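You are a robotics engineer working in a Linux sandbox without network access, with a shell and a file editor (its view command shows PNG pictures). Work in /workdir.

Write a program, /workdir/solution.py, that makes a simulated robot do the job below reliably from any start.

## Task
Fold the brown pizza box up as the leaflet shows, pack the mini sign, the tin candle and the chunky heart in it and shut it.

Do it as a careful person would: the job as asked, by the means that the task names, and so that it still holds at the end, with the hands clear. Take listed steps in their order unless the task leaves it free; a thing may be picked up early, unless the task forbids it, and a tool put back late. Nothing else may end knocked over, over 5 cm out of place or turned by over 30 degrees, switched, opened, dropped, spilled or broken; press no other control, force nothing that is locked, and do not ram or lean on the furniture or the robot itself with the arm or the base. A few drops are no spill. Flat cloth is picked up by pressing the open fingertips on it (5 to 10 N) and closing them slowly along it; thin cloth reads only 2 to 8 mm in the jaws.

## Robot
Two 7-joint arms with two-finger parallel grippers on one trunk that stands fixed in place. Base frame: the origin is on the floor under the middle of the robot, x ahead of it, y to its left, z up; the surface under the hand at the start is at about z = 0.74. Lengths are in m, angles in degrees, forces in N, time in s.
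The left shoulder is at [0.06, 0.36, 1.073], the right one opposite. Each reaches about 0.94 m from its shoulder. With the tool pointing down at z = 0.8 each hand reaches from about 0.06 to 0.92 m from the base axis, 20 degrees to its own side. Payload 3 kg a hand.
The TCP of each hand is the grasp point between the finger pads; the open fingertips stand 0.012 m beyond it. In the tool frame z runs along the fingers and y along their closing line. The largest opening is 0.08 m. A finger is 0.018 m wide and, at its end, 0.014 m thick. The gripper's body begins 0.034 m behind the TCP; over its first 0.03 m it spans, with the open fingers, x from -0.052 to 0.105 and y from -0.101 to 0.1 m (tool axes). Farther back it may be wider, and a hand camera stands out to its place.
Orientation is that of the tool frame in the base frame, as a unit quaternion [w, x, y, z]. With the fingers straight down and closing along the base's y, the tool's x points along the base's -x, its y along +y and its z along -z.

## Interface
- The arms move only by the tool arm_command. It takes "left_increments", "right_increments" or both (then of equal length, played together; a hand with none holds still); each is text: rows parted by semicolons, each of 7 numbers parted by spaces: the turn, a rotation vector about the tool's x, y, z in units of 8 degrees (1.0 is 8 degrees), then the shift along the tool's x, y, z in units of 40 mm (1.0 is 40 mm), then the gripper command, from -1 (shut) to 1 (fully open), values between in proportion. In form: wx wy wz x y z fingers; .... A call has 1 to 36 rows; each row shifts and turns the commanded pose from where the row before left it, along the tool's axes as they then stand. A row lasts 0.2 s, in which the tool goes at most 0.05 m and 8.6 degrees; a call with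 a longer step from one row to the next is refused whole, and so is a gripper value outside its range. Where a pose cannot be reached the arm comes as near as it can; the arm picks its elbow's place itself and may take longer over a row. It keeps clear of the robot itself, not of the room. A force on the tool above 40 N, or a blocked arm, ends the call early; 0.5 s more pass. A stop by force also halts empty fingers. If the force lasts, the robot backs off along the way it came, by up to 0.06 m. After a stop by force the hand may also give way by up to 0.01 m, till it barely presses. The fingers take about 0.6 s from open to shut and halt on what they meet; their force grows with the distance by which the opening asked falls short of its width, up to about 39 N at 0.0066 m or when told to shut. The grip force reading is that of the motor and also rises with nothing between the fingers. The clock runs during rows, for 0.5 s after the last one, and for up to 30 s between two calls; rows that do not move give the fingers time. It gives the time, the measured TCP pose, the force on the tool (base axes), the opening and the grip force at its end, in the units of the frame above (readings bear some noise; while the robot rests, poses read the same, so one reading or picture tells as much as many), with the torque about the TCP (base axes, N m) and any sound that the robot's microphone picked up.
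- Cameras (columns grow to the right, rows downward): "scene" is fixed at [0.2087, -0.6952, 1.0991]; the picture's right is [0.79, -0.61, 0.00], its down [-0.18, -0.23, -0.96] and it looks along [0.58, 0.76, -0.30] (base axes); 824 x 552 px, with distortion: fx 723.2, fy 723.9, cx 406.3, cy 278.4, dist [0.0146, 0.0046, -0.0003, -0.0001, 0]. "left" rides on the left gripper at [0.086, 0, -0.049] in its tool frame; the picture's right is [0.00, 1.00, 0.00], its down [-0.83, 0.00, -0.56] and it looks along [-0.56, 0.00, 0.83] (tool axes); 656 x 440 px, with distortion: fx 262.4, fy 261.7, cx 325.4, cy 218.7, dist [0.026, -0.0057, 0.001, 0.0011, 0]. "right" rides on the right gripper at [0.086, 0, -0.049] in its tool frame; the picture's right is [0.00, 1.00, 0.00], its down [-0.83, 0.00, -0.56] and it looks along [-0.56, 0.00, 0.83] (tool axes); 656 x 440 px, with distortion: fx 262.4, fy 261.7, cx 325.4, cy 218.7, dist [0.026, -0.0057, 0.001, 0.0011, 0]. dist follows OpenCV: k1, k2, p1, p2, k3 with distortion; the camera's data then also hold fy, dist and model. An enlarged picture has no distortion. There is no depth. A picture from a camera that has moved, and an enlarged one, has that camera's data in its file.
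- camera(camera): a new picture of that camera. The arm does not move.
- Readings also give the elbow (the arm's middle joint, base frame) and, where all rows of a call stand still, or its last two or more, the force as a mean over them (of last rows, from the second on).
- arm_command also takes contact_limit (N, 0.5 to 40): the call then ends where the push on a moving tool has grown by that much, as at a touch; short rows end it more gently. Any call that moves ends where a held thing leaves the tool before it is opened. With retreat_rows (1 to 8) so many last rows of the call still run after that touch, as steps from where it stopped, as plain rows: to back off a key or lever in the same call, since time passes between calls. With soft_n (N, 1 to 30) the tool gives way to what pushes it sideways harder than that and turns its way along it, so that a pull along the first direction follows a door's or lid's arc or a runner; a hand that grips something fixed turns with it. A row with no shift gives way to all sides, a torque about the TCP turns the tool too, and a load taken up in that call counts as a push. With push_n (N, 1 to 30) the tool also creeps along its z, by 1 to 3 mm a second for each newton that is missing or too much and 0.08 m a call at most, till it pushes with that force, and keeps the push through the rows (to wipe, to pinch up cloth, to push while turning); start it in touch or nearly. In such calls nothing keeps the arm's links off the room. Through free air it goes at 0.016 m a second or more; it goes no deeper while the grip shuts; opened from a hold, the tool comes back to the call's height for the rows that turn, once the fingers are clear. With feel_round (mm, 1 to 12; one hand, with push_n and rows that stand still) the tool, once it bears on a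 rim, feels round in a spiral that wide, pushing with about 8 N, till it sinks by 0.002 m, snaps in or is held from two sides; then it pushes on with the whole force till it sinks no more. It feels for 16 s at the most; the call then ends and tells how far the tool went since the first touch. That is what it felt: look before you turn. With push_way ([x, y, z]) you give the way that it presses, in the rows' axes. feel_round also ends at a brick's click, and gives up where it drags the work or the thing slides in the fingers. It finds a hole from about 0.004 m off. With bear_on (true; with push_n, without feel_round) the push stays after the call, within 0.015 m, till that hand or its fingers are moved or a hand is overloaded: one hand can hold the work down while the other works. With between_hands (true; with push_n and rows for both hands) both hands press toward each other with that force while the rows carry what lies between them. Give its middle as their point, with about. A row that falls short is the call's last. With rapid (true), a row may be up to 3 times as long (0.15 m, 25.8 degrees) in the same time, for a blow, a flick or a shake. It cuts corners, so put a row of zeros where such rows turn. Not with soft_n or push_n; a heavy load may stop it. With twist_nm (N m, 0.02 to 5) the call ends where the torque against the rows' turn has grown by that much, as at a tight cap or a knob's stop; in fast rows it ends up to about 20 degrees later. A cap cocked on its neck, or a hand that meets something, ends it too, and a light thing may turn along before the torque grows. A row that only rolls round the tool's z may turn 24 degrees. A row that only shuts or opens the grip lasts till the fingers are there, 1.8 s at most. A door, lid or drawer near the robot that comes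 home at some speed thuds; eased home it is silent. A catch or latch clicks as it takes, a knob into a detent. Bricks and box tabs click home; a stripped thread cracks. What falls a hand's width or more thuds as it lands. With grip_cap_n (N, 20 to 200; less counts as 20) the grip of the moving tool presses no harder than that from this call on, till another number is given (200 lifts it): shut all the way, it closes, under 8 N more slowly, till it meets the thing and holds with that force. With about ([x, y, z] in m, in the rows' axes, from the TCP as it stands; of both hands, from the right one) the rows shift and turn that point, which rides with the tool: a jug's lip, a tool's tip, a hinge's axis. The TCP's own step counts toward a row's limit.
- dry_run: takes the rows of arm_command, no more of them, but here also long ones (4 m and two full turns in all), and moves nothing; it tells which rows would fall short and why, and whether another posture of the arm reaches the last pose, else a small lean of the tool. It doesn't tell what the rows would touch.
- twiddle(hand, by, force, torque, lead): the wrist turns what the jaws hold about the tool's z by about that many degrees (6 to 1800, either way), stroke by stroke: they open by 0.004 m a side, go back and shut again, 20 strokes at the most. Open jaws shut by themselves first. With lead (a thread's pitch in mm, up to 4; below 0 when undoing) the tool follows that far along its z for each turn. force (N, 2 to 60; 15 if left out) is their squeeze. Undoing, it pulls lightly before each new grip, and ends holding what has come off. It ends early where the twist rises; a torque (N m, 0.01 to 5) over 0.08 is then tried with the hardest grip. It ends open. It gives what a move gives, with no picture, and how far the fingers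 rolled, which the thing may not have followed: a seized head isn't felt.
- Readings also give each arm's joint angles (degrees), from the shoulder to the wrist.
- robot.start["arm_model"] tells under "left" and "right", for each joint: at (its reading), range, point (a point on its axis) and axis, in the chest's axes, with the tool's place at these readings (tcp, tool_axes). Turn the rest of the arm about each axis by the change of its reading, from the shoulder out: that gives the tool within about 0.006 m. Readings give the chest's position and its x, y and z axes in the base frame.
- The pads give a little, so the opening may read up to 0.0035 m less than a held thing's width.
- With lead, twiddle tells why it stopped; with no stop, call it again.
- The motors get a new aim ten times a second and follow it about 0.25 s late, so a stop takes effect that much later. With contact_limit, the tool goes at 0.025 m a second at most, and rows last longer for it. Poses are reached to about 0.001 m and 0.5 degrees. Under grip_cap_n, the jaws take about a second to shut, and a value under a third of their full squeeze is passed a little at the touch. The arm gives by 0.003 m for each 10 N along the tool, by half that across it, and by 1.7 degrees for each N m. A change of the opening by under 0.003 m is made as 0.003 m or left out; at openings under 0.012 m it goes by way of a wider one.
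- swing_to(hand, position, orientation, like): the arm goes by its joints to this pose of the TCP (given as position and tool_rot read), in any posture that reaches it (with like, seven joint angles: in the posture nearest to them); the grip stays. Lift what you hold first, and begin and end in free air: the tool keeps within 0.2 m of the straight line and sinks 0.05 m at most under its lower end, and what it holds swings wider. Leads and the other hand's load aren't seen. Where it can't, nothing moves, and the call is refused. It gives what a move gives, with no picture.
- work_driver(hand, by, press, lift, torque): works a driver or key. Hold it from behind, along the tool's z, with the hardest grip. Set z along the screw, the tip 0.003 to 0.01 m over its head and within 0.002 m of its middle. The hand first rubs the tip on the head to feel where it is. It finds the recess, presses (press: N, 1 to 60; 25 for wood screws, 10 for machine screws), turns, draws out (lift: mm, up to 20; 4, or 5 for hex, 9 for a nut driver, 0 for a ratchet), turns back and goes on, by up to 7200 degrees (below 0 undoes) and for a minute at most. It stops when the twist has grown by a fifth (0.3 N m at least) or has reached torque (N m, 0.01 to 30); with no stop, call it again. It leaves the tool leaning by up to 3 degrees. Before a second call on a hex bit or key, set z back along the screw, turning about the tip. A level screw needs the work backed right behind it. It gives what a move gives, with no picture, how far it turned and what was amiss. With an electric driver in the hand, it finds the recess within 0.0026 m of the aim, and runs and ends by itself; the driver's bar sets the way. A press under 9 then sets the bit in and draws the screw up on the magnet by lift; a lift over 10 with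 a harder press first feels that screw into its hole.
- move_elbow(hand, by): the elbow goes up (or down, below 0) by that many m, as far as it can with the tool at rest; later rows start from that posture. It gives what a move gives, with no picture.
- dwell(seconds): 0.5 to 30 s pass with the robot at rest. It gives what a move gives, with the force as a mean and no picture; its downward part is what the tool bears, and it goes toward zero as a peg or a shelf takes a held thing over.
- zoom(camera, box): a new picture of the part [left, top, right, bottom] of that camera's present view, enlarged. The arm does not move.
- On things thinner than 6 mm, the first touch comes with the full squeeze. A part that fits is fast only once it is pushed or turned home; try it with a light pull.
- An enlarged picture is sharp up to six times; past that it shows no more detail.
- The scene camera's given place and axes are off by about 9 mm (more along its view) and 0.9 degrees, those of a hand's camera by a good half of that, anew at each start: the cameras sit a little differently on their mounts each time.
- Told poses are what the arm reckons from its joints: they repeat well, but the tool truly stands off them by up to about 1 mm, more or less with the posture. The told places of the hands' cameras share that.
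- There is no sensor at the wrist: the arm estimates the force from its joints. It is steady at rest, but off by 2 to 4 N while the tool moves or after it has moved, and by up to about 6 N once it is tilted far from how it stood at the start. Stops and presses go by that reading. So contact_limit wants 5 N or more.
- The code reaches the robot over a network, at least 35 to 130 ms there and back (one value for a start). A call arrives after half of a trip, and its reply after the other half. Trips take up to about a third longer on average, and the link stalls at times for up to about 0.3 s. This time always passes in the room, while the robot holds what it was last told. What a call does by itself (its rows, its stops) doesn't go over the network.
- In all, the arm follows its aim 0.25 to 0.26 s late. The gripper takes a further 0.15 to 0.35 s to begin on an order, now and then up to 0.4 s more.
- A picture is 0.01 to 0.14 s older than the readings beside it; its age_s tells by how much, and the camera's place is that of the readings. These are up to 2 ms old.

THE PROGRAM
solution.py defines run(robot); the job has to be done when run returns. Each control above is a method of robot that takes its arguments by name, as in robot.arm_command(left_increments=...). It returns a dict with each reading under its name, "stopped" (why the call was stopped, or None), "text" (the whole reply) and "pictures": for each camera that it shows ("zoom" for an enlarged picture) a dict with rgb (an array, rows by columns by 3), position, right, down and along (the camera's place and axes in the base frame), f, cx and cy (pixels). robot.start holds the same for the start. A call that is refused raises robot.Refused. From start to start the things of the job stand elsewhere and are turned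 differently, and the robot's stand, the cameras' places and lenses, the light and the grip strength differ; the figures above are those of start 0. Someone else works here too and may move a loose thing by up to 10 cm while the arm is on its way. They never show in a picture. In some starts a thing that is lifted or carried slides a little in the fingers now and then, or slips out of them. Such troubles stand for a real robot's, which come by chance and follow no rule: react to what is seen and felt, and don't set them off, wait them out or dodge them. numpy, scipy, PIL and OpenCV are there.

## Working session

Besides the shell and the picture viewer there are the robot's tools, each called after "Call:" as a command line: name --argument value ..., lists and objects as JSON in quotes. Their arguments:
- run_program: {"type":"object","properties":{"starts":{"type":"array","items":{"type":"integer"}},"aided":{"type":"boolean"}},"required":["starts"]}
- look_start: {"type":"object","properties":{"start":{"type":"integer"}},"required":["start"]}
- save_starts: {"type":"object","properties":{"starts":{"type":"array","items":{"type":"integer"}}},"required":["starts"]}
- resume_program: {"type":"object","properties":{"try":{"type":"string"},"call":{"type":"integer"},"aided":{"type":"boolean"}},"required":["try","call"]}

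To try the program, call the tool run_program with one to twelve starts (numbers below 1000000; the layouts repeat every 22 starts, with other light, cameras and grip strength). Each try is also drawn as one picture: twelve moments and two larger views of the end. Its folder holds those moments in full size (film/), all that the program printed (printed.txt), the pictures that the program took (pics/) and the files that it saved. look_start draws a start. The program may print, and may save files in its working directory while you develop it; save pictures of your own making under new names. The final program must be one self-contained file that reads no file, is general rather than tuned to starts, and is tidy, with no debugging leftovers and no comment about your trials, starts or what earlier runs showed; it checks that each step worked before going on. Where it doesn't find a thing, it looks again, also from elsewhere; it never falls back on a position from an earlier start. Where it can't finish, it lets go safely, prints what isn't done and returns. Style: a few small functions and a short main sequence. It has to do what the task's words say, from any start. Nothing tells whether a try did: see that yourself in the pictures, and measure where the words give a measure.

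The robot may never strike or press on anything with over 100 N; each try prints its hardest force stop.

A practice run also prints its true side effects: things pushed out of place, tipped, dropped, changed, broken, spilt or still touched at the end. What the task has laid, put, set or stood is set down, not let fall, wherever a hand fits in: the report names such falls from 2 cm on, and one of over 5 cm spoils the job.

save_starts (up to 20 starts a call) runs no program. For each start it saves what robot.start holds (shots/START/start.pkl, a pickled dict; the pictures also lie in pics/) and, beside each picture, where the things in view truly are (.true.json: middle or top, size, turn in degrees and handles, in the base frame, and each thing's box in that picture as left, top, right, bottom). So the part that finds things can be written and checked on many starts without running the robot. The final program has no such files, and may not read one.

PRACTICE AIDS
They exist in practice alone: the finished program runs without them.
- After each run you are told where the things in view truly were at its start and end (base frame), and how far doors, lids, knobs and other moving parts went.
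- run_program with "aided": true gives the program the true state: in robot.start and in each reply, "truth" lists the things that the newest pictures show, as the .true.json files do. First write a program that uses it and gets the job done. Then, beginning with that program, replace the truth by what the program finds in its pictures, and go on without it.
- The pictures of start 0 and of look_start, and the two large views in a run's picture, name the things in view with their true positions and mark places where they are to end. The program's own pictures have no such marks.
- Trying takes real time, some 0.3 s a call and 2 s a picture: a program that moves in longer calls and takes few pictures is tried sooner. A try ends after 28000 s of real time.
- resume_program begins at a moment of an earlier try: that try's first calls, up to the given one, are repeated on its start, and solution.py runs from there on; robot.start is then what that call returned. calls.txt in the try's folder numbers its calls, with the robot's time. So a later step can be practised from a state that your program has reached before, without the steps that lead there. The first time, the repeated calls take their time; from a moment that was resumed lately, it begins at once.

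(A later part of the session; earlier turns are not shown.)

```bash
cd /workdir; cat dev/d_steps.py
```

```text
# ------------------------------------------------------------------ folding

FRONT = {'front wall': 89.3, 'wall top': 90, 'inner wall': 89.3}
TRAY = {**FRONT, 'far side': 89, 'near side': 89, 'far front ear': 90, 'near front ear': 90}


def hold(hand, box, x, y, heading, lean=0, width=80, z=3):
    """Press the fingertips on the card and keep pressing, so that the box stays put."""
    hand.enter(box.tool(x, y, z + 3 + 9 * sin(lean), heading, lean * vec(cos(heading), sin(heading)), width))
    hand.touch()
    out = (hand.p - hand.shoulder) * (1, 1, 0)
    hand.go((hand.p - 2.4 * out / norm(out), None, None), STILL, STILL, STILL, push=vec(0, 0, -28), bear_on=True)


class Pad:
    """A hand that works a panel with the pad of its outer finger. The crease's frame has x pointing outward."""

    def __init__(self, hand, crease, v, heading, slant):
        self.hand, self.crease, self.v, self.slant = hand, crease, v, slant
        self.A = attitude(heading, slant * cos(heading), slant * sin(heading))
        hand.way_out = crease.R @ vec(25, 0, 0)

    def tip(self, width):
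        return vec(9 * np.sign(self.slant), np.sign(self.A[0, 1]) * width / 2, 12)

    def stance(self, angle, under):
        """The lean and the opening that keep the rest of the hand clear at this angle of the panel."""
        return np.interp(angle, (40, 135), (20 if under else 3, 22)), np.interp(angle, (45, 100), (80, 45))

    def pose(self, u, z, angle=0, under=False):
        lean, width = self.stance(angle, under)
        R = self.crease.R @ turn(0, lean, 0) @ self.A
        return self.crease.at(u, self.v, z) - R @ self.tip(width), R, width

    def where(self):
        return self.crease.local(self.hand.point(*self.tip(self.hand.width)))


class Flank(Pad):
    """The same with the flank of the shut fingers."""

    def __init__(self, hand, crease, v):
        super().__init__(hand, crease, v, 0, 0)

    def tip(self, width):
        return vec(-9, 0, 12)

    def stance(self, angle, under):
        return np.interp(angle, (8, 55), (0, 20)), 0


def bite(pad, length, force):
    """Set the fingertip on the table beside the panel's edge and push against the edge. Gives the table's level."""
    pad.hand.go(pad.pose(length + 4, 5))
    pad.hand.touch()
    level = pad.where()[2]
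    pad.hand.go(*[STILL] * 7, push=pad.crease.R @ vec(-force, 0, -4))
    return level


def lift_edge(pad, length):
    """Raise a flat panel's edge by friction, so that it stays a little up and a fingertip gets under it."""
    hand, R = pad.hand, pad.crease.R
    hand.enter(pad.pose(length + 4, 5))
    for force in (15, 17, 19, 21):
        level = bite(pad, length, force)
        (u, _, z), start = pad.where(), hand.p
        first, last = np.degrees(np.arcsin(np.clip([(z - level) / length, 21 / length], 0, 1)))
        arc = [length * vec(cos(a) - cos(first), 0, sin(a) - sin(first)) for a in np.linspace(first, last, 9)[1:]]
        hand.go(*[(start + R @ d, None, None) for d in arc], push=R @ vec(-force, 0, 0))
        slipped = u + arc[-1][0] - pad.where()[0]
        hand.leave(R @ vec(22 + max(slipped, 0), 0, 0))
        if slipped < 4:
            return
        hand.go(pad.pose(length + 4, 12))
    raise Stopped("the fingertip kept slipping off the panel's edge")


def bend(pad, length, now, top, overhangs=False):
    """Carry a panel from the angle `now` round to `top`, and ease it back to where it comes to rest."""
    hand, under, offset = pad.hand, overhangs or now > 14, 0

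    def at(angle):
        lean = pad.stance(angle, under)[0]
        lap = np.interp(angle, (35, 70), (12 if under else 4, 8))
        r, lower = (length, lap) if angle < 90 - lean else (length - lap, 0)
        u = r * cos(angle) + 1.5 * sin(angle) - lower * sin(lean) - np.interp(angle, (35, 90), (3, 0) if under else (0, -5))
        z = r * sin(angle) + 1.5 - 1.5 * cos(angle) - lower * cos(lean)
        p, R, w = pad.pose(u, z if overhangs or not under else max(z, 3), angle, under)
        return p + offset, R, w

    if under:
        hand.enter(pad.pose(length + 8, -12 if overhangs else 5, 0, under))
        hand.go(at(0 if overhangs else 10), step=8)
    else:
        lift_edge(pad, length)
        bite(pad, length, 15)
        offset = hand.p - at(4)[0]
    hand.go(*[at(a) for a in np.r_[np.arange(8, 50, 5), np.linspace(53, top - 15, 12), np.linspace(top - 14, top, 12)]], STILL, STILL, STILL)
    hand.go(*[at(a) for a in np.linspace(top, 0.55 * top - 6, 7)])


# The sides are bent nearly flat, so that they spring back to upright.
def fold_far_side(left, right, box):
    hold(right, box, -30, -30, 235, 20)
    bend(Pad(left, box.sub(86.6, 0, 0), 48, 94, 12), 48, box.angles.get('far side', 0), 173)


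def fold_near_side(left, right, box):
    hold(left, box, 20, 55, 90)
    bend(Pad(right, box.sub(-86.6, 0, 180), 68, 90, 15), 48, 0, 173, overhangs=True)


def sweep_ear(hand, box, ear, heading, lean, top):
    """Swing an ear inward with the shut fingers, which just touch its outer face all the way."""
    s, e = np.sign(PANELS[ear][3][0][0]), PANELS[ear][2][1]
    corners = grid((9, -9), (14, -14), (0, -25)).reshape(-1, 3) @ attitude(heading, *lean).T
    way = []
    for angle in (-60, -45, -30, -20, *np.linspace(-10, top, 17)):
        angles = {PANELS[ear][0]: 88, ear: angle}
        spot, outward = carried(ear, angles, 111 * s, e * np.interp(angle, (-60, -10), (116, 132.2))), -folded(ear, angles)[0][:, 2]
        tip, level = vec(*spot[:2], 25), outward * (1, 1, 0)
        way.append(box.tool(*(tip - level * ((tip + corners - spot) @ outward).min() / (level @ outward)), heading, lean, 0))
    hand.enter(way[0], height=90, aside=0)
    hand.go(*way[1:], STILL, *way[-2:10:-2])
    hand.shift(vec(0, 0, 65))


def fold_front_ears(left, right, box):
    hold(right, box, 0, -175, 270)
    for ear in ('far front ear', 'near front ear'):
        sweep_ear(left, box, ear, 90, (0, 15), 150)


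def strip_point(wall, kink, r=191.5):
    """A point of the inner wall's outer face, with the front wall raised by `wall` and its top bent by `kink`."""
    inner = min(14, kink / 2)
    return carried('inner wall', {'front wall': wall, 'wall top': kink - inner, 'inner wall': inner}, 0, r)


def crease_front(left, right, box):
    """Bend the front strip at its top. Each round leaves its end higher, so that the next has a safer hold."""
    hold(right, box, 0, -70, 270)
    pad = Pad(left, box.sub(0, 91.5, 90), -6, 90, -6)
    left.enter(pad.pose(104, 5))
    for rest, *stages in (((0, 0), (4, 8), (6, 17), (2, 8)), ((0, 2), (4, 10), (7, 22), (8, 32), (3, 18)),
                          ((1, 6), (4, 14), (8, 26), (13, 38), (19, 50), (25, 58), (14, 38))):
        bite(pad, 100, 13)
        origin = left.p + left.R @ pad.tip(80) - box.R @ strip_point(*rest)
        leans = [box.R @ turn(-0.6 * wall, 0, 0) @ box.R.T @ left.R for wall, _ in stages]
        left.go(*[(origin + box.R @ strip_point(*stage) - R @ pad.tip(80), R, None) for stage, R in zip(stages, leans)], step=4)
        left.leave(left.way_out)


def roll_front(left, right, box):
    """Roll the front strip over the ears with one finger, while the other raises the front wall from behind."""
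    def curl(wall, kink, width=0, lean=18):
        point = strip_point(wall, kink) - 13 * vec(0, sin(18), cos(18)) if wall + kink < 72 else strip_point(wall, kink, 178.5)
        return box.tool(0, *point[1:], 180, (0, lean), width, (0, -width / 2 - 14, 10))

    def astride(y, z, width, lean):
        return box.tool(0, y, z, 180, (0, lean), width, (0, width / 2, 12))

    hold(right, box, 0, -70, 270)
    left.enter(box.tool(0, 198, 13, 180, (0, 18), 0, (0, -14, 10)), height=110, aside=0)
    left.go(curl(6, 26), curl(18, 45), curl(30, 58, 14, 25), curl(45, 65, 44, 38), step=4, swing=4)
    raised, pressed = astride(95.5, 42, 40, 40), astride(94.5, 41, 40, 14)
    left.go(astride(134, 35, 44, 40), astride(126, 32, 44, 40), astride(112, 38, 42, 40), raised, step=4)
    # The first press sets the sides upright, and easing off lets the ears slip back against the front wall.
    left.go(pressed, STILL, raised, STILL, pressed, swing=4)
    if left.go(astride(94, 35, 37, 14), astride(93, 27, 32, 15), astride(93, 16, 28, 18), step=2, contact_limit=18):
        raise Stopped('the ears are in the way of the inner wall')
    right.leave(vec(0, 0, 75))
    right.shift(vec(0, -150, 45))
    lock_front(left, box)


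def lock_front(left, box):
    """Squeeze the inner wall against the front wall, and press its tabs into their slots with the palm."""
    def pinch(width, lean=0, z=15):
        return box.tool(0, 80, z + 10 * sin(lean), 180, (0, lean), width)

    left.go(pinch(28, -3), STILL, swing=3)
    left.jaws(0)
    for _ in range(5):
        # Rocking the hand lifts the tabs over the base.
        left.go(pinch(0, 8), STILL, STILL, pinch(0), STILL, STILL, swing=3)
        if left.width < 11.5:
            break
    else:
        raise Stopped('the inner wall is stuck')
    left.jaws(14)
    left.go(pinch(14, z=10), step=3)
    left.touch(8)
    left.jaws(0)
    left.press(25)
    left.go((None, None, 13), *[STILL] * 6, push=vec(0, 0, -25))


def fold_back_ears(left, right, box):
    hold(left, box, 0, 85.5, 90, z=52)
    for ear in ('far back ear', 'near back ear'):
        sweep_ear(right, box, ear, 270, (-10, -20), 176)


# The wings are bent no further than needed: it is their spring against the side walls that holds the lid shut.
def fold_far_wing(left, right, box):
    hold(left, box, -20, -203, 141, 22, 60)
    bend(Pad(right, box.sub(82, 0, 0), -271, 270, 18), 40.3, box.angles.get('far wing', 0), 104)


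def fold_near_wing(left, right, box):
    hold(left, box, 18, -167, 88, 22, 65)
    bend(Pad(right, box.sub(-82, 0, 180), 270, 90, 10), 40.3, 0, 104, overhangs=True)


def fold_flap(left, right, box):
    hold(left, box, 0, -178, 98, 19)
    bend(Flank(right, box.sub(0, -312.5, -90), 25), 39.2, box.angles.get('flap', 0), 170)


def pinch_front(left, box):
    left.enter(box.tool(0, 88, 28, 180, width=36), 90, 0)
    left.jaws(0)
    if not 6 < left.width < 14:
        raise Stopped('the front wall is not between the fingers')


def lid_point(wall, lid, r=312.5):
    return carried('lid', {'back wall': wall, 'lid': lid}, 0, -r)


def behind_lid(box, wall, lid, x, lap):
    """The flank of the shut fingers against the lid's outer face, `lap` short of its end."""
    p = lid_point(wall, lid, 313) - lap * vec(0, -sin(20), cos(20)) if wall + lid < 70 else lid_point(wall, lid, 313 - lap)
    return box.tool(x, *p[1:], 270, (0, -20), 0, (-9, 0, 12))


def lift_lid(left, right, box):
    """Lift the lid by its flap, which bends the back wall enough for a finger to get under the lid."""
    def at(angle, width=None):
        lean = angle * 0.47
        p = lid_point(angle, 0, 312.5 + min(4, angle / 2)) + 1.5 * vec(0, sin(angle), cos(angle)) + 11 * vec(0, sin(lean), cos(lean))
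        return box.tool(0, *p[1:], 180, (0, lean), width)

    now = box.angles.get('back wall', 0)
    pinch_front(left, box)
    left.press(10, bear_on=True)
    right.enter(at(now, 30), 90, 0)
    right.jaws(0)
    if right.width < 1:
        raise Stopped('the flap is not between the fingers')
    right.go(*[at(a) for a in np.r_[np.arange(now + 4, 68, 4), 68, np.arange(62, 16, -4)]])
    right.jaws(30)


def raise_back(left, right, box):
    """Push the lid over, so that the back wall stays raised."""
    def at(total):
        wall = min(total - 5, 85)
        return behind_lid(box, wall, total - wall, 0, np.interp(total, (20, 150), (26, 50)))

    left.enter(box.tool(0, 86.5, 60, 90, (0, 30), 0, (-9, 0, 12)), 90)
    left.touch(14)
    left.press(20, bear_on=True)
    now = box.angles['back wall'] + box.angles['lid']
    p, R, w = at(now)
    right.way_out = box.R @ vec(0, -40, 0)
    right.enter((p + right.way_out, R, w), 130)
    right.go(*[at(a) for a in np.r_[np.arange(now, 138, 3), 138, np.arange(132, 44, -6)]])


def slide_tray(left, right, box, goal):
    pinch_front(left, box)
    p, R = goal.at(*box.local(left.p)), goal.R @ box.R.T @ left.R
    left.shift(vec(0, 0, 1))
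    left.go((p + vec(0, 0, 1), R, None), (p, R, None), STILL, step=8, swing=2)
    left.jaws(36)


# ------------------------------------------------------------------ shutting

def at_wing(box, hand, wall, lid, wing, out):
    """The hand's shut fingers at the outer face of the wing on its side, `out` away from it."""
    s = -hand.side
    name, heading, lean = ('far wing', 375, (36, -4)) if s > 0 else ('near wing', 165, (-36, -4))
    corner = min(grid((9, -9), (14, -14), [12]).reshape(-1, 3), key=lambda c: s * (attitude(heading, *lean) @ c)[0])
    spot = carried(name, {'back wall': wall, 'lid': lid, name: wing}, 109 * s, -274.7)
    return box.tool(*(spot + vec(s * out, 0, 0)), heading, lean, 0, corner)


def tuck_wings(left, right, box):
    """Squeeze both wings in and carry the lid forward by them until they are inside the side walls."""
    wall, lid = box.angles['back wall'], box.angles['lid']
    for hand in (left, right):
        p, R, w = at_wing(box, hand, wall, lid, 40, 40)
        hand.way_out = box.R @ vec(-40 * hand.side, 0, 0)
        hand.go((vec(*hand.p[:2], TOP + 280), None, None), (p + vec(0, 0, 100), R, w), (p, R, w))
    stages = [(wall, lid, 40, out) for out in (25, 12, 4)] + [(wall, lid, a, -3 * (a - 40) / 55) for a in np.linspace(40, 95, 8)]
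    for total in np.linspace(wall + lid, 159, 25)[1:]:
        raised = np.interp(total, (wall + lid, 140), (wall, 88))
        stages.append((raised, total - raised, 95, -3))
    stages += [(88, 71, 95, out) for out in (3, 10, 30)]
    play({hand: [at_wing(box, hand, *stage) for stage in stages] for hand in (left, right)})


def press_lid(left, right, box):
    """Bring the lid down, with the flap pushed in behind the front wall."""
    def on_lid(total):
        return behind_lid(box, 88, total - 88, 20, 50)

    def at_flap(y, z):
        return box.tool(-30, y, z, 90, (0, 32), 0, (-9, 0, 12))

    right.go(on_lid(135), on_lid(150))
    right.go(on_lid(164), STILL, step=5)
    left.go(at_flap(130, 150), at_flap(120, 67))
    left.go(at_flap(76, 67), STILL, step=6)
    right.go(on_lid(171), STILL, step=4)
    left.go(at_flap(100, 70), at_flap(130, 130), step=10)
    right.go(on_lid(176), on_lid(182), STILL, step=4)
    right.shift(vec(0, 0, 10), step=3)
```

```bash
cd /workdir; cat dev/e_main.py; cat dev/z_dbg.py; cat /tmp/lock.py
```

```text
# ------------------------------------------------------------------ the job

def drag(left, right, box, goal):
    """Slide the open blank with a fingertip of each hand pressed on it."""
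    spots = {left: (0, -15, (4, 5)), right: (0, -260, (-15, -12))}
    for hand, (x, y, lean) in spots.items():
        hand.enter(box.tool(x, y, 9, 180, lean, 0))
        hand.touch()
    count = int(max(norm(box.at(x, y) - goal.at(x, y)) for x, y, _ in spots.values()) / 5) + 2
    frames = [box.toward(goal, share) for share in np.linspace(0, 1, count + 1)]
    play({hand: [(hand.p + frame.at(x, y) - box.at(x, y), hand.R, 0) for frame in frames] for hand, (x, y, _) in spots.items()}, push_n=6)


def square_up(left, right, box, goal):
    """Turn and shift the open blank into line by pushing its edges with the fingertips, just above the table."""
    goal = goal.sub(0, goal.local(box.at(0, -80))[1] + 80, 0)
    edges = {left: (82.5, 175), right: (122.3, -241)}
    wanted = [box.local(goal.at(0, y))[0] for _, y in edges.values()]
    # A push at one end moves the other end the opposite way, which the side to push from has to allow for.
    sides = dict(zip(edges, np.where(vec([2.2, 0.84], [0.84, 3.8]) @ wanted > 0, -1, 1)))

    def beside(hand, frame, gap, z=0.9):
        (x, y), s = edges[hand], sides[hand]
        return frame.tool(s * (x + gap), y, z, 180, (-3 * s, 0), 0, (9 * s, 0, 12))

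    for hand in edges:
        hand.enter(beside(hand, box, 6, 8))
    frames = [box.toward(goal, share) for share in np.linspace(0, 1, int(max(np.abs(wanted)) / 5) + 3)]
    play({hand: [beside(hand, box, 6, 4), beside(hand, box, 6), beside(hand, box, 3), *[beside(hand, frame, 0) for frame in frames + [goal]],
                 beside(hand, goal, 4), beside(hand, goal, 4, 20)] for hand in edges})


def attempt(job, posture, move, *args):
    """Make a move with both hands, and take them off the work however it went."""
    with suppress(Stopped):
        job.stand_back(posture)
        move(job.left, job.right, job.box, *args)
    job.let_go()


def align(job, slack):
    """Bring the box to within `slack` of its station."""
    for _ in range(10):
        if job.stances is OVER_BLANK:
            make_room(job)
        if all((abs(job.box.at(0, y) - job.station.at(0, y))[:2] < (slack, 3 * slack)).all() for y in (0, -270)):
            return
        _, goal, *beyond = route(job)
        attempt(job, ELBOWS_UP, slide_tray if job.locked else drag if beyond else square_up, goal)
        job.box = job.box.moved(goal)
        job.look({})
    raise Unfinished('the box could not be moved into place')


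def fold(job, move, expected, done, slack=25):
    """Make a move until the creases' angles are seen to be as `done` wants them. It should leave them as `expected`."""
    for tries_left in range(4, -1, -1):
        if done(defaultdict(float, job.box.angles)):
            return
        if tries_left:
            align(job, slack)
            attempt(job, ELBOWS_OUT, move)
            job.look(expected)
    raise Unfinished('"%s" did not work' % move.__name__.replace('_', ' '))


def fold_tray(job):
    table = job.table
    job.station = Frame(table.near + 93, np.clip(110, table.right + 385, table.left - 220), 0)
    fold(job, fold_far_side, {'far side': 88, 'far front ear': -34, 'far back ear': -34}, lambda a: a['far side'] > 78, slack=6)
    fold(job, fold_near_side, {'near side': 88, 'near front ear': -34, 'near back ear': -34}, lambda a: a['near side'] > 70)
    fold(job, fold_front_ears, {'far front ear': 72, 'near front ear': 72}, lambda a: min(a['far front ear'], a['near front ear']) > 45)
    fold(job, crease_front, {'wall top': 21, 'front wall': 4, 'inner wall': 0}, lambda a: carried('inner wall', a, 0, 191.5)[2] > 18)
    fold(job, roll_front, FRONT, lambda a: a['front wall'] > 75 and job.left.clicks + job.right.clicks >= 2)
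    job.box, job.locked = job.box.bent(TRAY), TRAY
    fold(job, fold_back_ears, {'far back ear': 90, 'near back ear': 90}, lambda a: min(a['far back ear'], a['near back ear']) > 45)


def fold_lid(job):
    fold(job, fold_far_wing, {'far wing': 50}, lambda a: a['far wing'] > 35)
    fold(job, fold_near_wing, {'near wing': 50}, lambda a: a['near wing'] > 30, slack=15)
    fold(job, fold_flap, {'flap': 88}, lambda a: a['flap'] > 65)
    fold(job, lift_lid, {'back wall': 15, 'lid': 0}, lambda a: a['back wall'] + a['lid'] > 8)
    job.stances = OVER_TRAY
    fold(job, raise_back, {'back wall': 41, 'lid': 22}, lambda a: a['back wall'] > 28)


def pack_items(job):
    job.station, job.stances = Frame(job.table.near + 80, 40, -60), OVER_STATION
    align(job, 12)
    for item in job.items:
        pack(job, item)


def shut_lid(job):
    fold(job, tuck_wings, {'lid': 70, 'back wall': 87, 'far wing': 88, 'near wing': 88}, lambda a: a['back wall'] + a['lid'] > 135)
    fold(job, press_lid, {'lid': 91, 'back wall': 90}, lambda a: a['back wall'] + a['lid'] > 174, slack=np.inf)


def run(robot):
    job = Job(robot)
    steps = [('find the things', Job.survey), ('fold the tray', fold_tray), ('fold the lid and the back wall', fold_lid),
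             ('pack the items', pack_items), ('shut the lid', shut_lid)]
    try:
        while steps:
            steps[0][1](job)
            steps.pop(0)
    except (Unfinished, Stopped, robot.Refused) as trouble:
        print('Not done: %s (%s).' % (', '.join(name for name, _ in steps), trouble))
    job.let_go()


# ---- development only
import pickle, time
np.set_printoptions(precision=1, suppress=True, linewidth=200)
NAMES = {'left side': 'far side', 'right side': 'near side', 'left front ear': 'far front ear', 'right front ear': 'near front ear', 'left back ear': 'far back ear',
         'right back ear': 'near back ear', 'left lid wing': 'far wing', 'right lid wing': 'near wing', 'lid flap': 'flap'}
D = {'n': 0, 'T': {}, 'job': None, 't': 0}
def short(n): return 'FW' if n == 'front wall' else ''.join(w[0] for w in n.split()) if ' ' in n else n
def true_pose(T):
    A, B = [], []
    for n, a in (('', (0, 0)), (' right side', (-86.6, 0)), (' left side', (86.6, 0)), (' front wall', (0, 91.5)), (' back wall', (0, -91.5))):
        t = T.get('brown pizza box' + n)
        if t: A.append(a); B.append(t.get('pivot', t['centre'])[:2])
    if len(A) < 2: return None
    A, B = np.array(A), np.array(B) * 1000; a, b = A - A.mean(0), B - B.mean(0)
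    yaw = np.degrees(np.arctan2((a[:, 0] * b[:, 1] - a[:, 1] * b[:, 0]).sum(), (a * b).sum()))
    return vec(*(B.mean(0) - turn(0, 0, yaw)[:2, :2] @ A.mean(0)), yaw)
def log(*a):
    print('%d/%ds' % (D['n'], D['t']), *a, file=open('log.txt', 'a'))
    if D.get('echo'): print('%d/%ds' % (D['n'], D['t']), *a)
class Spy:
    def __init__(self, robot): self.r, self.start, self.Refused = robot, robot.start, robot.Refused
    def __getattr__(self, k):
        def call(**kw):
            D['n'] += 1
            r = getattr(self.r, k)(**kw)
            D['t'] = r.get('time', D['t'])
            if k not in ('camera', 'dry_run'):
                import traceback
                where = ' '.join('%s:%d' % (f.name, f.lineno) for f in traceback.extract_stack()[:-1] if f.name not in ('g', 'go', 'play', 'run', 'attempt', '<module>'))[-90:]
                with open('trace.pkl', 'ab') as f: pickle.dump((D['n'], where, kw, {a: b for a, b in r.items() if a not in ('pictures', 'truth')}), f)
            D['T'].update({t['name']: t for t in r.get('truth') or []} if k == 'camera' else {})
            for l in r['text'].split('\n'):
                if 'heard' in l: log('  ', l)
            if 'held thing' in (r.get('stopped') or ''): log('  ', r['stopped'][:60])
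            return r
        return call
def _stopped(self, *a): Exception.__init__(self, *a); log('  STOP', str(a[0])[:150], [h.pose()[0] - h.p for h in D['job'].hands] if 'short' in str(a[0]) else '')
Stopped.__init__ = _stopped
def report(job, tag, expected=()):
    T, b = D['T'], job.box
    A = {NAMES.get(n[16:], n[16:]): t['now'] for n, t in T.items() if 'now' in t}
    tp = true_pose(T)
    log(tag, vec(*b.o[:2], b.yaw), '' if tp is None else 'err %s' % (vec(*b.o[:2], b.yaw) - tp), ' '.join('%s=%.0f(%s)' % (short(c), b.angles[c], '%.0f' % A[c] if c in A else '') for c in expected))
def save(job, tag):
    state = {k: (vars(v) if isinstance(v, (Frame, Table)) else v) for k, v in vars(job).items() if k in ('box', 'table', 'leaflet', 'station', 'stances')}
    state.update(mounts=[h.mount for h in job.hands], items=[i.frame and vars(i.frame) for i in job.items], packed=len(job.packed), clicks=job.left.clicks + job.right.clicks)
    pickle.dump(state, open('state_%d.pkl' % D['n'], 'wb'))
def restore(robot, s):
    job = Job(Spy(robot))
    def make(cls, d):
        if d is None: return None
        o = cls.__new__(cls); o.__dict__.update(d); return o
    job.box, job.table, job.station, job.leaflet = make(Box, s['box']), make(Table, s['table']), make(Frame, s['station']), s['leaflet']
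    job.stances = [x for x in (OVER_BLANK, OVER_TRAY, OVER_STATION) if x == s['stances']][0] if s['stances'] in (OVER_BLANK, OVER_TRAY, OVER_STATION) else OVER_STATION
    for h, m in zip(job.hands, s['mounts']): h.mount[:] = m
    for i, f in zip(job.items, s['items']): i.frame = make(Frame, f)
    job.packed = job.items[:s['packed']]
    if job.box.angles.get('front wall') == 89.3 or s.get('clicks', 0) > 1: job.locked = TRAY; job.box = job.box.bent(TRAY); job.left.clicks = 2
    return job
def wrap(owner, name, after):
    f = owner[name] if isinstance(owner, dict) else getattr(owner, name)
    def g(*a, **k):
        r = f(*a, **k); after(r, *a, **k); return r
    g.__name__ = name
    owner.__setitem__(name, g) if isinstance(owner, dict) else setattr(owner, name, g)
def item_err(item):
    t = D['T'].get(item.name)
    return '%s %s' % (vec(*item.frame.o[:2], item.frame.yaw), '' if not t else 'err %s' % vec(*(item.frame.o[:2] - vec(*t['centre'][:2]) * 1000), (item.frame.yaw - t['yaw'] + item.period / 2) % item.period - item.period / 2))
def _survey(r, job):
    report(job, 'survey'); log(' table', vec(job.table.near, job.table.right, job.table.left), 'leaflet', job.leaflet[0, :2], job.leaflet[-23, :2], [h.mount for h in job.hands])
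    log(' ', *[item_err(i) for i in job.items]); save(job, '')
wrap(Job, '__init__', lambda r, job, robot: D.update(job=job))
wrap(Job, 'survey', _survey)
_views = Job.views
def _fresh(self, *a):
    D['T'] = {}; return _views(self, *a)
Job.views = _fresh
wrap(Job, 'look', lambda r, job, expected=(): (report(job, ' look', expected), save(job, '')))
wrap(Job, 'search', lambda r, job, item, views=(): log('  searched', item.name, item_err(item)))
wrap(Item, 'sight', lambda r, item, view, a=0: a or log('  sight', item.name, r, item_err(item)))
wrap(globals(), 'fit_box', lambda r, *a, **k: r or log('  fit failed'))
wrap(globals(), 'choose_grip', lambda g, job, item: log('  grip', item.name, g.hand.name, 'h %.0f' % g.hand.angles(g.pose(item.frame)[1])[0], g.pitch, g.roll, 'room %.0f' % g.clearance(item.frame, obstacles_to(job, item))))
wrap(globals(), 'pick', lambda g, job, item: log('  held %.1f' % g.hand.width))
wrap(globals(), 'lower', lambda r, job, g, f, level: log('  lowered %.1f' % r, vec(*f.o[:2], f.yaw), 'w %.1f' % g.hand.width))
_attempt = attempt
def attempt(job, posture, move, *a):
    log(move.__name__); _attempt(job, posture, move, *a)
_run = run
def _bite(level, pad, length, force): log('   bite', force, 'level %.1f' % level, pad.where(), pad.hand.read('wrist_force') @ pad.crease.R)
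wrap(globals(), 'bite', _bite)
_go = Hand.go
def _g(self, *way, **k):
    r = _go(self, *way, **k)
    if len(way) == 36 or len(way) == 8 and 'push' in k: log('   arc', len(way), D['job'].box.local(self.point()), self.read('wrist_force') @ D['job'].box.R)
    return r
Hand.go = _g
def run(robot): _run(Spy(robot))
SEEN = {}
def peek(tag, hand=None, cams=('scene',)):
    job = D['job']
    T = {t['name']: t for c in cams for t in job.robot.camera(camera=c).get('truth') or []}
    A = {short(NAMES.get(n[16:], n[16:])): t['now'] for n, t in T.items() if 'now' in t}
    tp = true_pose(T)
    log('  ', tag, '|', ' '.join('%s=%.0f' % (k, a) for k, a in A.items() if abs(a - SEEN.get(k, 0)) > 0.9), '|', tp,
        '' if hand is None else '| tip %s F %s w %.1f' % (job.box.local(hand.point()), hand.read('wrist_force') @ job.box.R, hand.width))
    SEEN.update({k: v for k, v in A.items() if abs(v - SEEN.get(k, 0)) > 0.9})
def trace(name='left', cams=('scene',)):
    go = Hand.go
    def g(self, *a, **k):
        r = go(self, *a, **k)
        if self.name in name: peek(self.name[0] + ' ' + ' '.join(k), self, cams)
        return r
    Hand.go = g
_view_init = View.__init__
def _vi(self, picture, mount):
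    _view_init(self, picture, mount); self.raw = {**picture, 'rgb': cv2.imencode('.png', picture['rgb'])[1]}
View.__init__ = _vi
_measure = Job.measure
def _m(self, views, box, creases):
    if not hasattr(views[0], 'saved'):
        views[0].saved = True
        pickle.dump(dict(views=[(v.raw, v.mount.copy()) for v in views], box=vars(self.box.moved(box)), creases=dict(creases), table=vars(self.table), truth=D['T']), open('look_%d.pkl' % D['n'], 'wb'))
    return _measure(self, views, box, creases)
Job.measure = _m
def go(job):
    left, right, box = job.left, job.right, job.box
    def pk(t):
        T = {t['name']: t for t in job.robot.camera(camera='scene').get('truth') or []}
        A = {NAMES.get(n[16:], n[16:]): t['now'] for n, t in T.items() if 'now' in t}
        log(t, 'grip %.0f w %.1f' % (left.read('finger_force'), left.width), 'tip', box.local(left.point()), left.read('wrist_force'), [A.get(k) for k in FRONT],
            carried('inner wall', A, 0, 195.5) + (0, -1.5, 0))
    pk('start')
    left.press(10)
    pk('pressed')
    for w in np.arange(12, 7, -0.5):
        left.go((None, None, w), *[STILL] * 4, push=vec(0, 0, -10))
        pk('w %.1f' % w)
        if left.clicks >= 2: break
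    left.go((None, None, 13), *[STILL] * 6, push=vec(0, 0, -25))
    pk('opened')
    job.let_go()
    pk('end')
```

```bash
cd /workdir; cat dev/c_job.py
```

```text
# ------------------------------------------------------------------ keeping track

# Where the left and the right hand look from: x, y, height of the fingertips, heading.
OVER_TABLE = (((520, 200, 280, 180), (520, -240, 280, 180)), ((690, 340, 280, 90), (690, -390, 280, 270)))
OVER_BLANK = (((10, 150, 230, 90), (10, -300, 230, 270)),)
OVER_TRAY = (((0, 90, 240, 90), (-150, -160, 250, 180)),)
OVER_STATION = (((-70, 20, 240, 180), (170, -30, 240, 360)),)
# With the elbows out, the wrists keep clear of each other when the hands work side by side.
ELBOWS_UP, ELBOWS_OUT = (-14, 12, 11, 113, -2, 55), (-70, 38, 78, 112, -42, 66)


class Job:
    """The hands, and what is known of the table and the things on it."""

    def __init__(self, robot):
        self.robot = robot
        self.hands = self.left, self.right = Hand(robot, 'left'), Hand(robot, 'right')
        self.left.other, self.right.other = self.right, self.left
        self.items, self.packed, self.locked = things_to_pack(), [], {}
        self.box = self.table = self.leaflet = self.station = None
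        self.stances = OVER_BLANK

    def view(self, hand):
        view = View(self.robot.camera(camera=hand.name)['pictures'][hand.name], hand.mount)
        if self.leaflet is not None:
            view.hide(self.leaflet)
        return view

    def views(self, frame, stances, aside=0):
        """Pictures from these stances; with `aside`, from so much higher and farther out."""
        views = []
        for pair in stances:
            ways = {}
            for hand, (x, y, z, heading) in zip(self.hands, pair):
                p, R, w = frame.tool(x, y + aside * hand.side, z + aside, heading)
                ways[hand] = hand.path([(vec(*hand.p[:2], max(p[2], hand.p[2])), None, None), (p, R, w)])
            with suppress(Stopped):
                play(ways)
            views += [self.view(hand) for hand in self.hands]
        return views

    def survey(self):
        """Find the blank, the table, the leaflet and the items, and learn how the cameras sit."""
        for aside in (0, 40, -40, 80):
            for hand in self.hands:
                hand.mount[:] = 0
            views = self.views(ROOM, OVER_TABLE, aside)
            self.box = fit_box(views, find_box(views, {}), mounts=[hand.mount for hand in self.hands])
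            with suppress(Stopped):
                if self.box:
                    self.table = Table(views, self.box)
                    self.leaflet = find_leaflet(views, self.box, self.table)
                    break
        else:
            raise Unfinished('the blank, the table and the leaflet were not all found')
        for view in views:
            view.hide(self.leaflet)
        for item in self.items:
            self.search(item, views)

    def search(self, item, views=()):
        """Find the item in these views, or else in new ones."""
        for aside in (0, -70, 60, -120, None):
            if views and any(item.find(some, self.table) for some in (views, *zip(views))):
                return
            if aside is not None:
                views = self.views(ROOM, OVER_TABLE, aside if self.stances is OVER_BLANK else abs(aside))
        raise Unfinished('the %s was not found' % item.name)

    def look(self, expected):
        """See where the box is now and how it is bent, given the creases that should have changed. Check on the items."""
        for aside in (0, 70, 130):
            views = self.views(self.box, self.stances, aside)
            seen = self.measure(views, self.box, expected) or self.measure(views, find_box(views, self.box.bent(expected).angles), expected)
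            if seen:
                self.box = seen
                for item in self.items:
                    if item not in self.packed and item.gone(views):
                        self.search(item, views)
                return
        raise Unfinished('the box was not recognised')

    def measure(self, views, place, expected):
        """The box as these views show it. The creases are judged a second time once its place is known well."""
        for _ in range(2):
            box = place and guess_angles(views, self.box.moved(place), self.table, expected)
            place = box and fit_box(views, box, [crease for crease in box.angles if crease not in self.locked])
        return place

    def let_go(self):
        """Open what is gripped and take both hands off the work, the one that pushed first."""
        for hand in sorted(self.hands, key=lambda hand: -norm(hand.way_out)):
            with suppress(Stopped):
                if hand.w < 80 and hand.width > 1:
                    hand.jaws(80 if hand.w else min(80, hand.width + 25))
                if hand.way_out.any():
                    hand.leave(hand.way_out)
            with suppress(Stopped):
                hand.leave(vec(0, 0, max(0, TOP + 130 - hand.p[2])))
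            hand.way_out = np.zeros(3)

    def stand_back(self, posture):
        """Wait high up, each hand on its own side."""
        play({hand: hand.path([(vec(*hand.p[:2], max(hand.p[2], TOP + 260)), None, None),
                               ROOM.tool(660, 30 + 400 * hand.side, 260, 180 - 90 * hand.side)]) for hand in self.hands})
        for hand in self.hands:
            if abs(hand.read('joint angles')[:3] - posture[:3]).max() > 20:
                hand.take_posture(posture)


# ------------------------------------------------------------------ carrying

# Where the card and the hands come near the table during the folding, in the box's frame.
WORKROOM = [rect(-150, 150, -305, 190), rect(0, 185, 35, 115), rect(0, 172, -300, -240), rect(-95, 95, 0, 205),
            rect(-25, 25, 0, 285), rect(-150, 135, -392, 0), rect(-30, 70, -425, 0)]
# The same while the blank is squared up.
PUSHROOM = [rect(-108, 108, 160, 190), rect(-148, 148, -256, -226)]


class Grip:
    """How a hand holds an item: its heading in the item's frame, and its lean about and across the closing line."""

    def __init__(self, hand, item, heading, pitch=0, roll=0):
        self.hand, self.item, self.heading, self.pitch, self.roll = hand, item, heading, pitch, roll
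        self.opening = item.width + 22

    def pose(self, frame, z=0, width=None):
        height = max(9, self.item.height - 19) + 0.3 * abs(self.roll)
        return frame.sub(0, 0, self.heading).tool(0, 0, z + height, 0, (-self.pitch, self.roll), self.opening if width is None else width)

    def clearance(self, frame, obstacles):
        """How far the hand stays off the obstacles; below zero if it is out of reach or would meet the table."""
        p, R, w = self.pose(frame)
        to_shoulder = (self.hand.shoulder - p) @ R + (0, 0, 210)
        if np.hypot(norm(to_shoulder[:2]) - 88, to_shoulder[2]) > 708:
            return -1
        parts = [((-9, 9), (s * w / 2, s * (w / 2 + 15)), (-8, 12)) for s in (1, -1)]
        parts += [((-30, 30), (-100, 100), (-90, -34)), ((-52, 105), (-30, 30), (-100, -50)), ((-50, 50), (-50, 50), (-280, -100))]
        points = np.concatenate([grid(*[np.linspace(a, b, 2 + int(abs(b - a) / 18)) for a, b in part]).reshape(-1, 3) for part in parts]) @ R.T + p
        return obstacles.query(points)[0].min() if points[:, 2].min() > TOP + 2 else -1


def obstacles_to(job, item):
    card = np.concatenate([along_outline(outline, 8)[0] for outline in job.box.outlines()])
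    others = [other.points(other.frame) for other in job.items if other is not item]
    return cKDTree(np.concatenate([job.leaflet, card[card[:, 2] > TOP + 8], *others]))


def way_to(job, hand, pose, z):
    """The way, at the height z, to above a pose, by a lane that is clear of both the leaflet and the lid."""
    (x, y, _), R, w = pose
    lane = job.table.near + 180
    return [(vec(*hand.p[:2], z), None, None), (vec(lane, hand.p[1], z), None, None), (vec(lane, y, z), R, w), (vec(x, y, z), R, w)]


def choose_grip(job, item):
    """The plainest grip that is within reach and clear of other things."""
    obstacles, options = obstacles_to(job, item), []
    for hand in job.hands:
        for heading in range(0, 360, 15 if item.period == 1 else 180):
            for pitch, roll in grid((0, -8, 8, 16, 24, 32, 40, 46), (0, 5, -5, 10, -10)).reshape(-1, 2):
                grip = Grip(hand, item, heading, pitch, roll)
                room = grip.clearance(item.frame, obstacles)
                twist = abs(hand.angles(grip.pose(item.frame)[1])[0] - 180 + 60 * hand.side)
                if room > 0 and twist < 170:
                    options.append((3 * abs(pitch) + 6 * abs(roll) + 500 / min(room, 30) + twist / 20 + abs(item.frame.o[1] - hand.shoulder[1]) / 5, grip))
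    for _, grip in sorted(options, key=lambda option: option[0])[:40]:
        pose = grip.pose(item.frame)
        if grip.hand.can(*way_to(job, grip.hand, pose, TOP + 260)[:3], (pose[0] - 100 * pose[1][:, 2], None, None), pose):
            return grip
    raise Unfinished('the %s is out of reach' % item.name)


def sight(job, grip, frame):
    """Look at the item from just behind the grip; True if it is seen."""
    p, R, _ = grip.pose(frame)
    grip.hand.go((p - 100 * R[:, 2], R, 80))
    grip.item.frame = frame
    return grip.item.sight(job.view(grip.hand))


def pick(job, item):
    """Take hold of the item, which may not be where it was seen last. Gives the grip."""
    for _ in range(5):
        job.stand_back(ELBOWS_UP)
        grip, known = choose_grip(job, item), item.frame
        hand = grip.hand
        hand.go(*way_to(job, hand, grip.pose(known), TOP + 260)[:3])
        if not sight(job, grip, known):
            job.search(item)
            continue
        turned = (item.frame.yaw - known.yaw + item.period / 2) % item.period - item.period / 2
        item.frame = Frame(*item.frame.o[:2], known.yaw + turned)
        if norm(item.frame.o - known.o) < 15 and abs(turned) < 12:
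            p, R, w = grip.pose(item.frame)
            hand.go((p - 40 * R[:, 2], R, w))
            if not hand.go((p, R, w), step=5, contact_limit=10):
                hand.jaws(0)
                if abs(hand.width - item.width) < 4:
                    return grip
                hand.jaws(80)
            hand.go((p - 100 * R[:, 2], R, 80))
    raise Unfinished('the %s could not be gripped' % item.name)


def lower(job, grip, frame, level):
    """Carry the item over what stands in its way and lower it until it touches. Gives how much too high that is."""
    hand, grip.roll = grip.hand, 0
    p, R, w = grip.pose(frame, level, 0)
    clear = 62 if job.box.angles else 42
    hand.go(*way_to(job, hand, (p, R, w), p[2] - level + clear), step=25, swing=6)
    if abs(hand.width - grip.item.width) > 8:
        raise Stopped('the %s has slipped' % grip.item.name)
    hand.go((p + vec(0, 0, 5), R, w), step=5, contact_limit=8) or hand.touch(12)
    return hand.pose()[0][2] - p[2]


def release(job, grip, frame, gap):
    hand = grip.hand
    hand.shift(vec(0, 0, 0.5))
    hand.jaws(hand.width + gap)
    hand.shift(-70 * hand.R[:, 2], step=20)
    sight(job, grip, frame) or job.search(grip.item)


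def route(job):
    """The places on the box's way to its station. The open blank is dragged there as it lies, and then squared up."""
    stop = job.station.sub(0, -137, job.box.yaw - job.station.yaw).sub(0, 137, 0)
    direct = job.locked or (abs(stop.o - job.box.o)[:2] < (25, 12)).all()
    return [job.box, job.station] if direct else [job.box, stop, job.station]


def workroom(job):
    """The map of where no item may stand: round the folding station, and on the box's way there."""
    places = route(job)
    legs = [[start.toward(end, share) for share in np.linspace(0, 1, 15)] for start, end in zip(places, places[1:])]
    polygons = [outline for leg in legs for frame in leg for outline in job.box.moved(frame).outlines()]
    for frames, shapes in (([job.station], WORKROOM), (legs[-1], PUSHROOM)):
        polygons += [np.array([frame.at(*corner) for corner in shape]) for frame in frames for shape in shapes]
    return covered(polygons, 6)


def within(area, points):
    return area[tuple(np.clip(cells(points).round().astype(int), 0, np.subtract(area.shape, 1)).T)].any()


def parking_place(job, grip):
    """The nearest place out of the way at which the item can be set down, and later taken with an upright hand."""
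    item, hand, obstacles = grip.item, grip.hand, obstacles_to(job, grip.item)
    taken = cv2.dilate(workroom(job).astype(np.uint8), np.ones((5, 5))) > 0
    places = grid(XS[::3], YS[::3])
    places = places[job.table.holds(places, 30) & ~taken[::3, ::3] & (norm(places - hand.shoulder[:2], axis=-1) < 792)]
    options = [(norm(place - item.frame.o[:2]) + abs(by) / 2, *place, item.frame.yaw + by) for place in places for by in range(-180, 180, 30)]
    for least in (25, 12, 5):
        for _, *pose in sorted(options):
            frame = Frame(*pose)
            points = item.points(frame)
            if within(taken, points) or not job.table.holds(points, -3).all() or obstacles.query(points)[0].min() < least + 10:
                continue
            grips = Grip(hand, item, grip.heading, grip.pitch), Grip(hand, item, grip.heading)
            if all(g.clearance(frame, obstacles) > least for g in grips) and hand.can(*way_to(job, hand, grips[0].pose(frame), TOP + 70), grips[0].pose(frame)):
                return frame
    return item.frame


def park(job, grip):
    frame = parking_place(job, grip)
    lower(job, grip, frame, 0)
    release(job, grip, frame, 20)


def carry(job, item, put):
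    """Pick the item and put it somewhere. If that goes wrong, let go of it low and find it again."""
    try:
        put(job, pick(job, item))
    except Stopped:
        for hand in job.hands:
            if hand.w == 0 and hand.width > 10:
                with suppress(Stopped):
                    hand.touch(90)
        job.let_go()
        job.search(item)


def make_room(job):
    """Move the items that are in the way of the folding."""
    for _ in range(8):
        area = workroom(job)
        blocking = [item for item in job.items if within(area, item.points(item.frame))]
        if not blocking:
            return
        carry(job, min(blocking, key=lambda item: item.frame.o[0]), park)
    raise Unfinished('there is no room to fold the box')


def put_in_box(job, grip):
    """Set the item on its spot in the box. One that is held askew, or meets something, is set aside for a new grip."""
    item, (x, y, heading) = grip.item, grip.item.spot
    if grip.pitch:
        return park(job, grip)
    frame = job.box.sub(x, y, heading - grip.heading)
    if lower(job, grip, frame, 3) > 9:
        return park(job, grip)
    release(job, grip, frame, 7)


def pack(job, item):
    for _ in range(6):
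        carry(job, item, put_in_box)
        job.look({})
        x, y, _ = job.box.local(item.points(item.frame)).T
        if abs(x).max() < 80 and -88 < y.min() and y.max() < 78:
            return job.packed.append(item)
    raise Unfinished('the %s is not in the box' % item.name)
```

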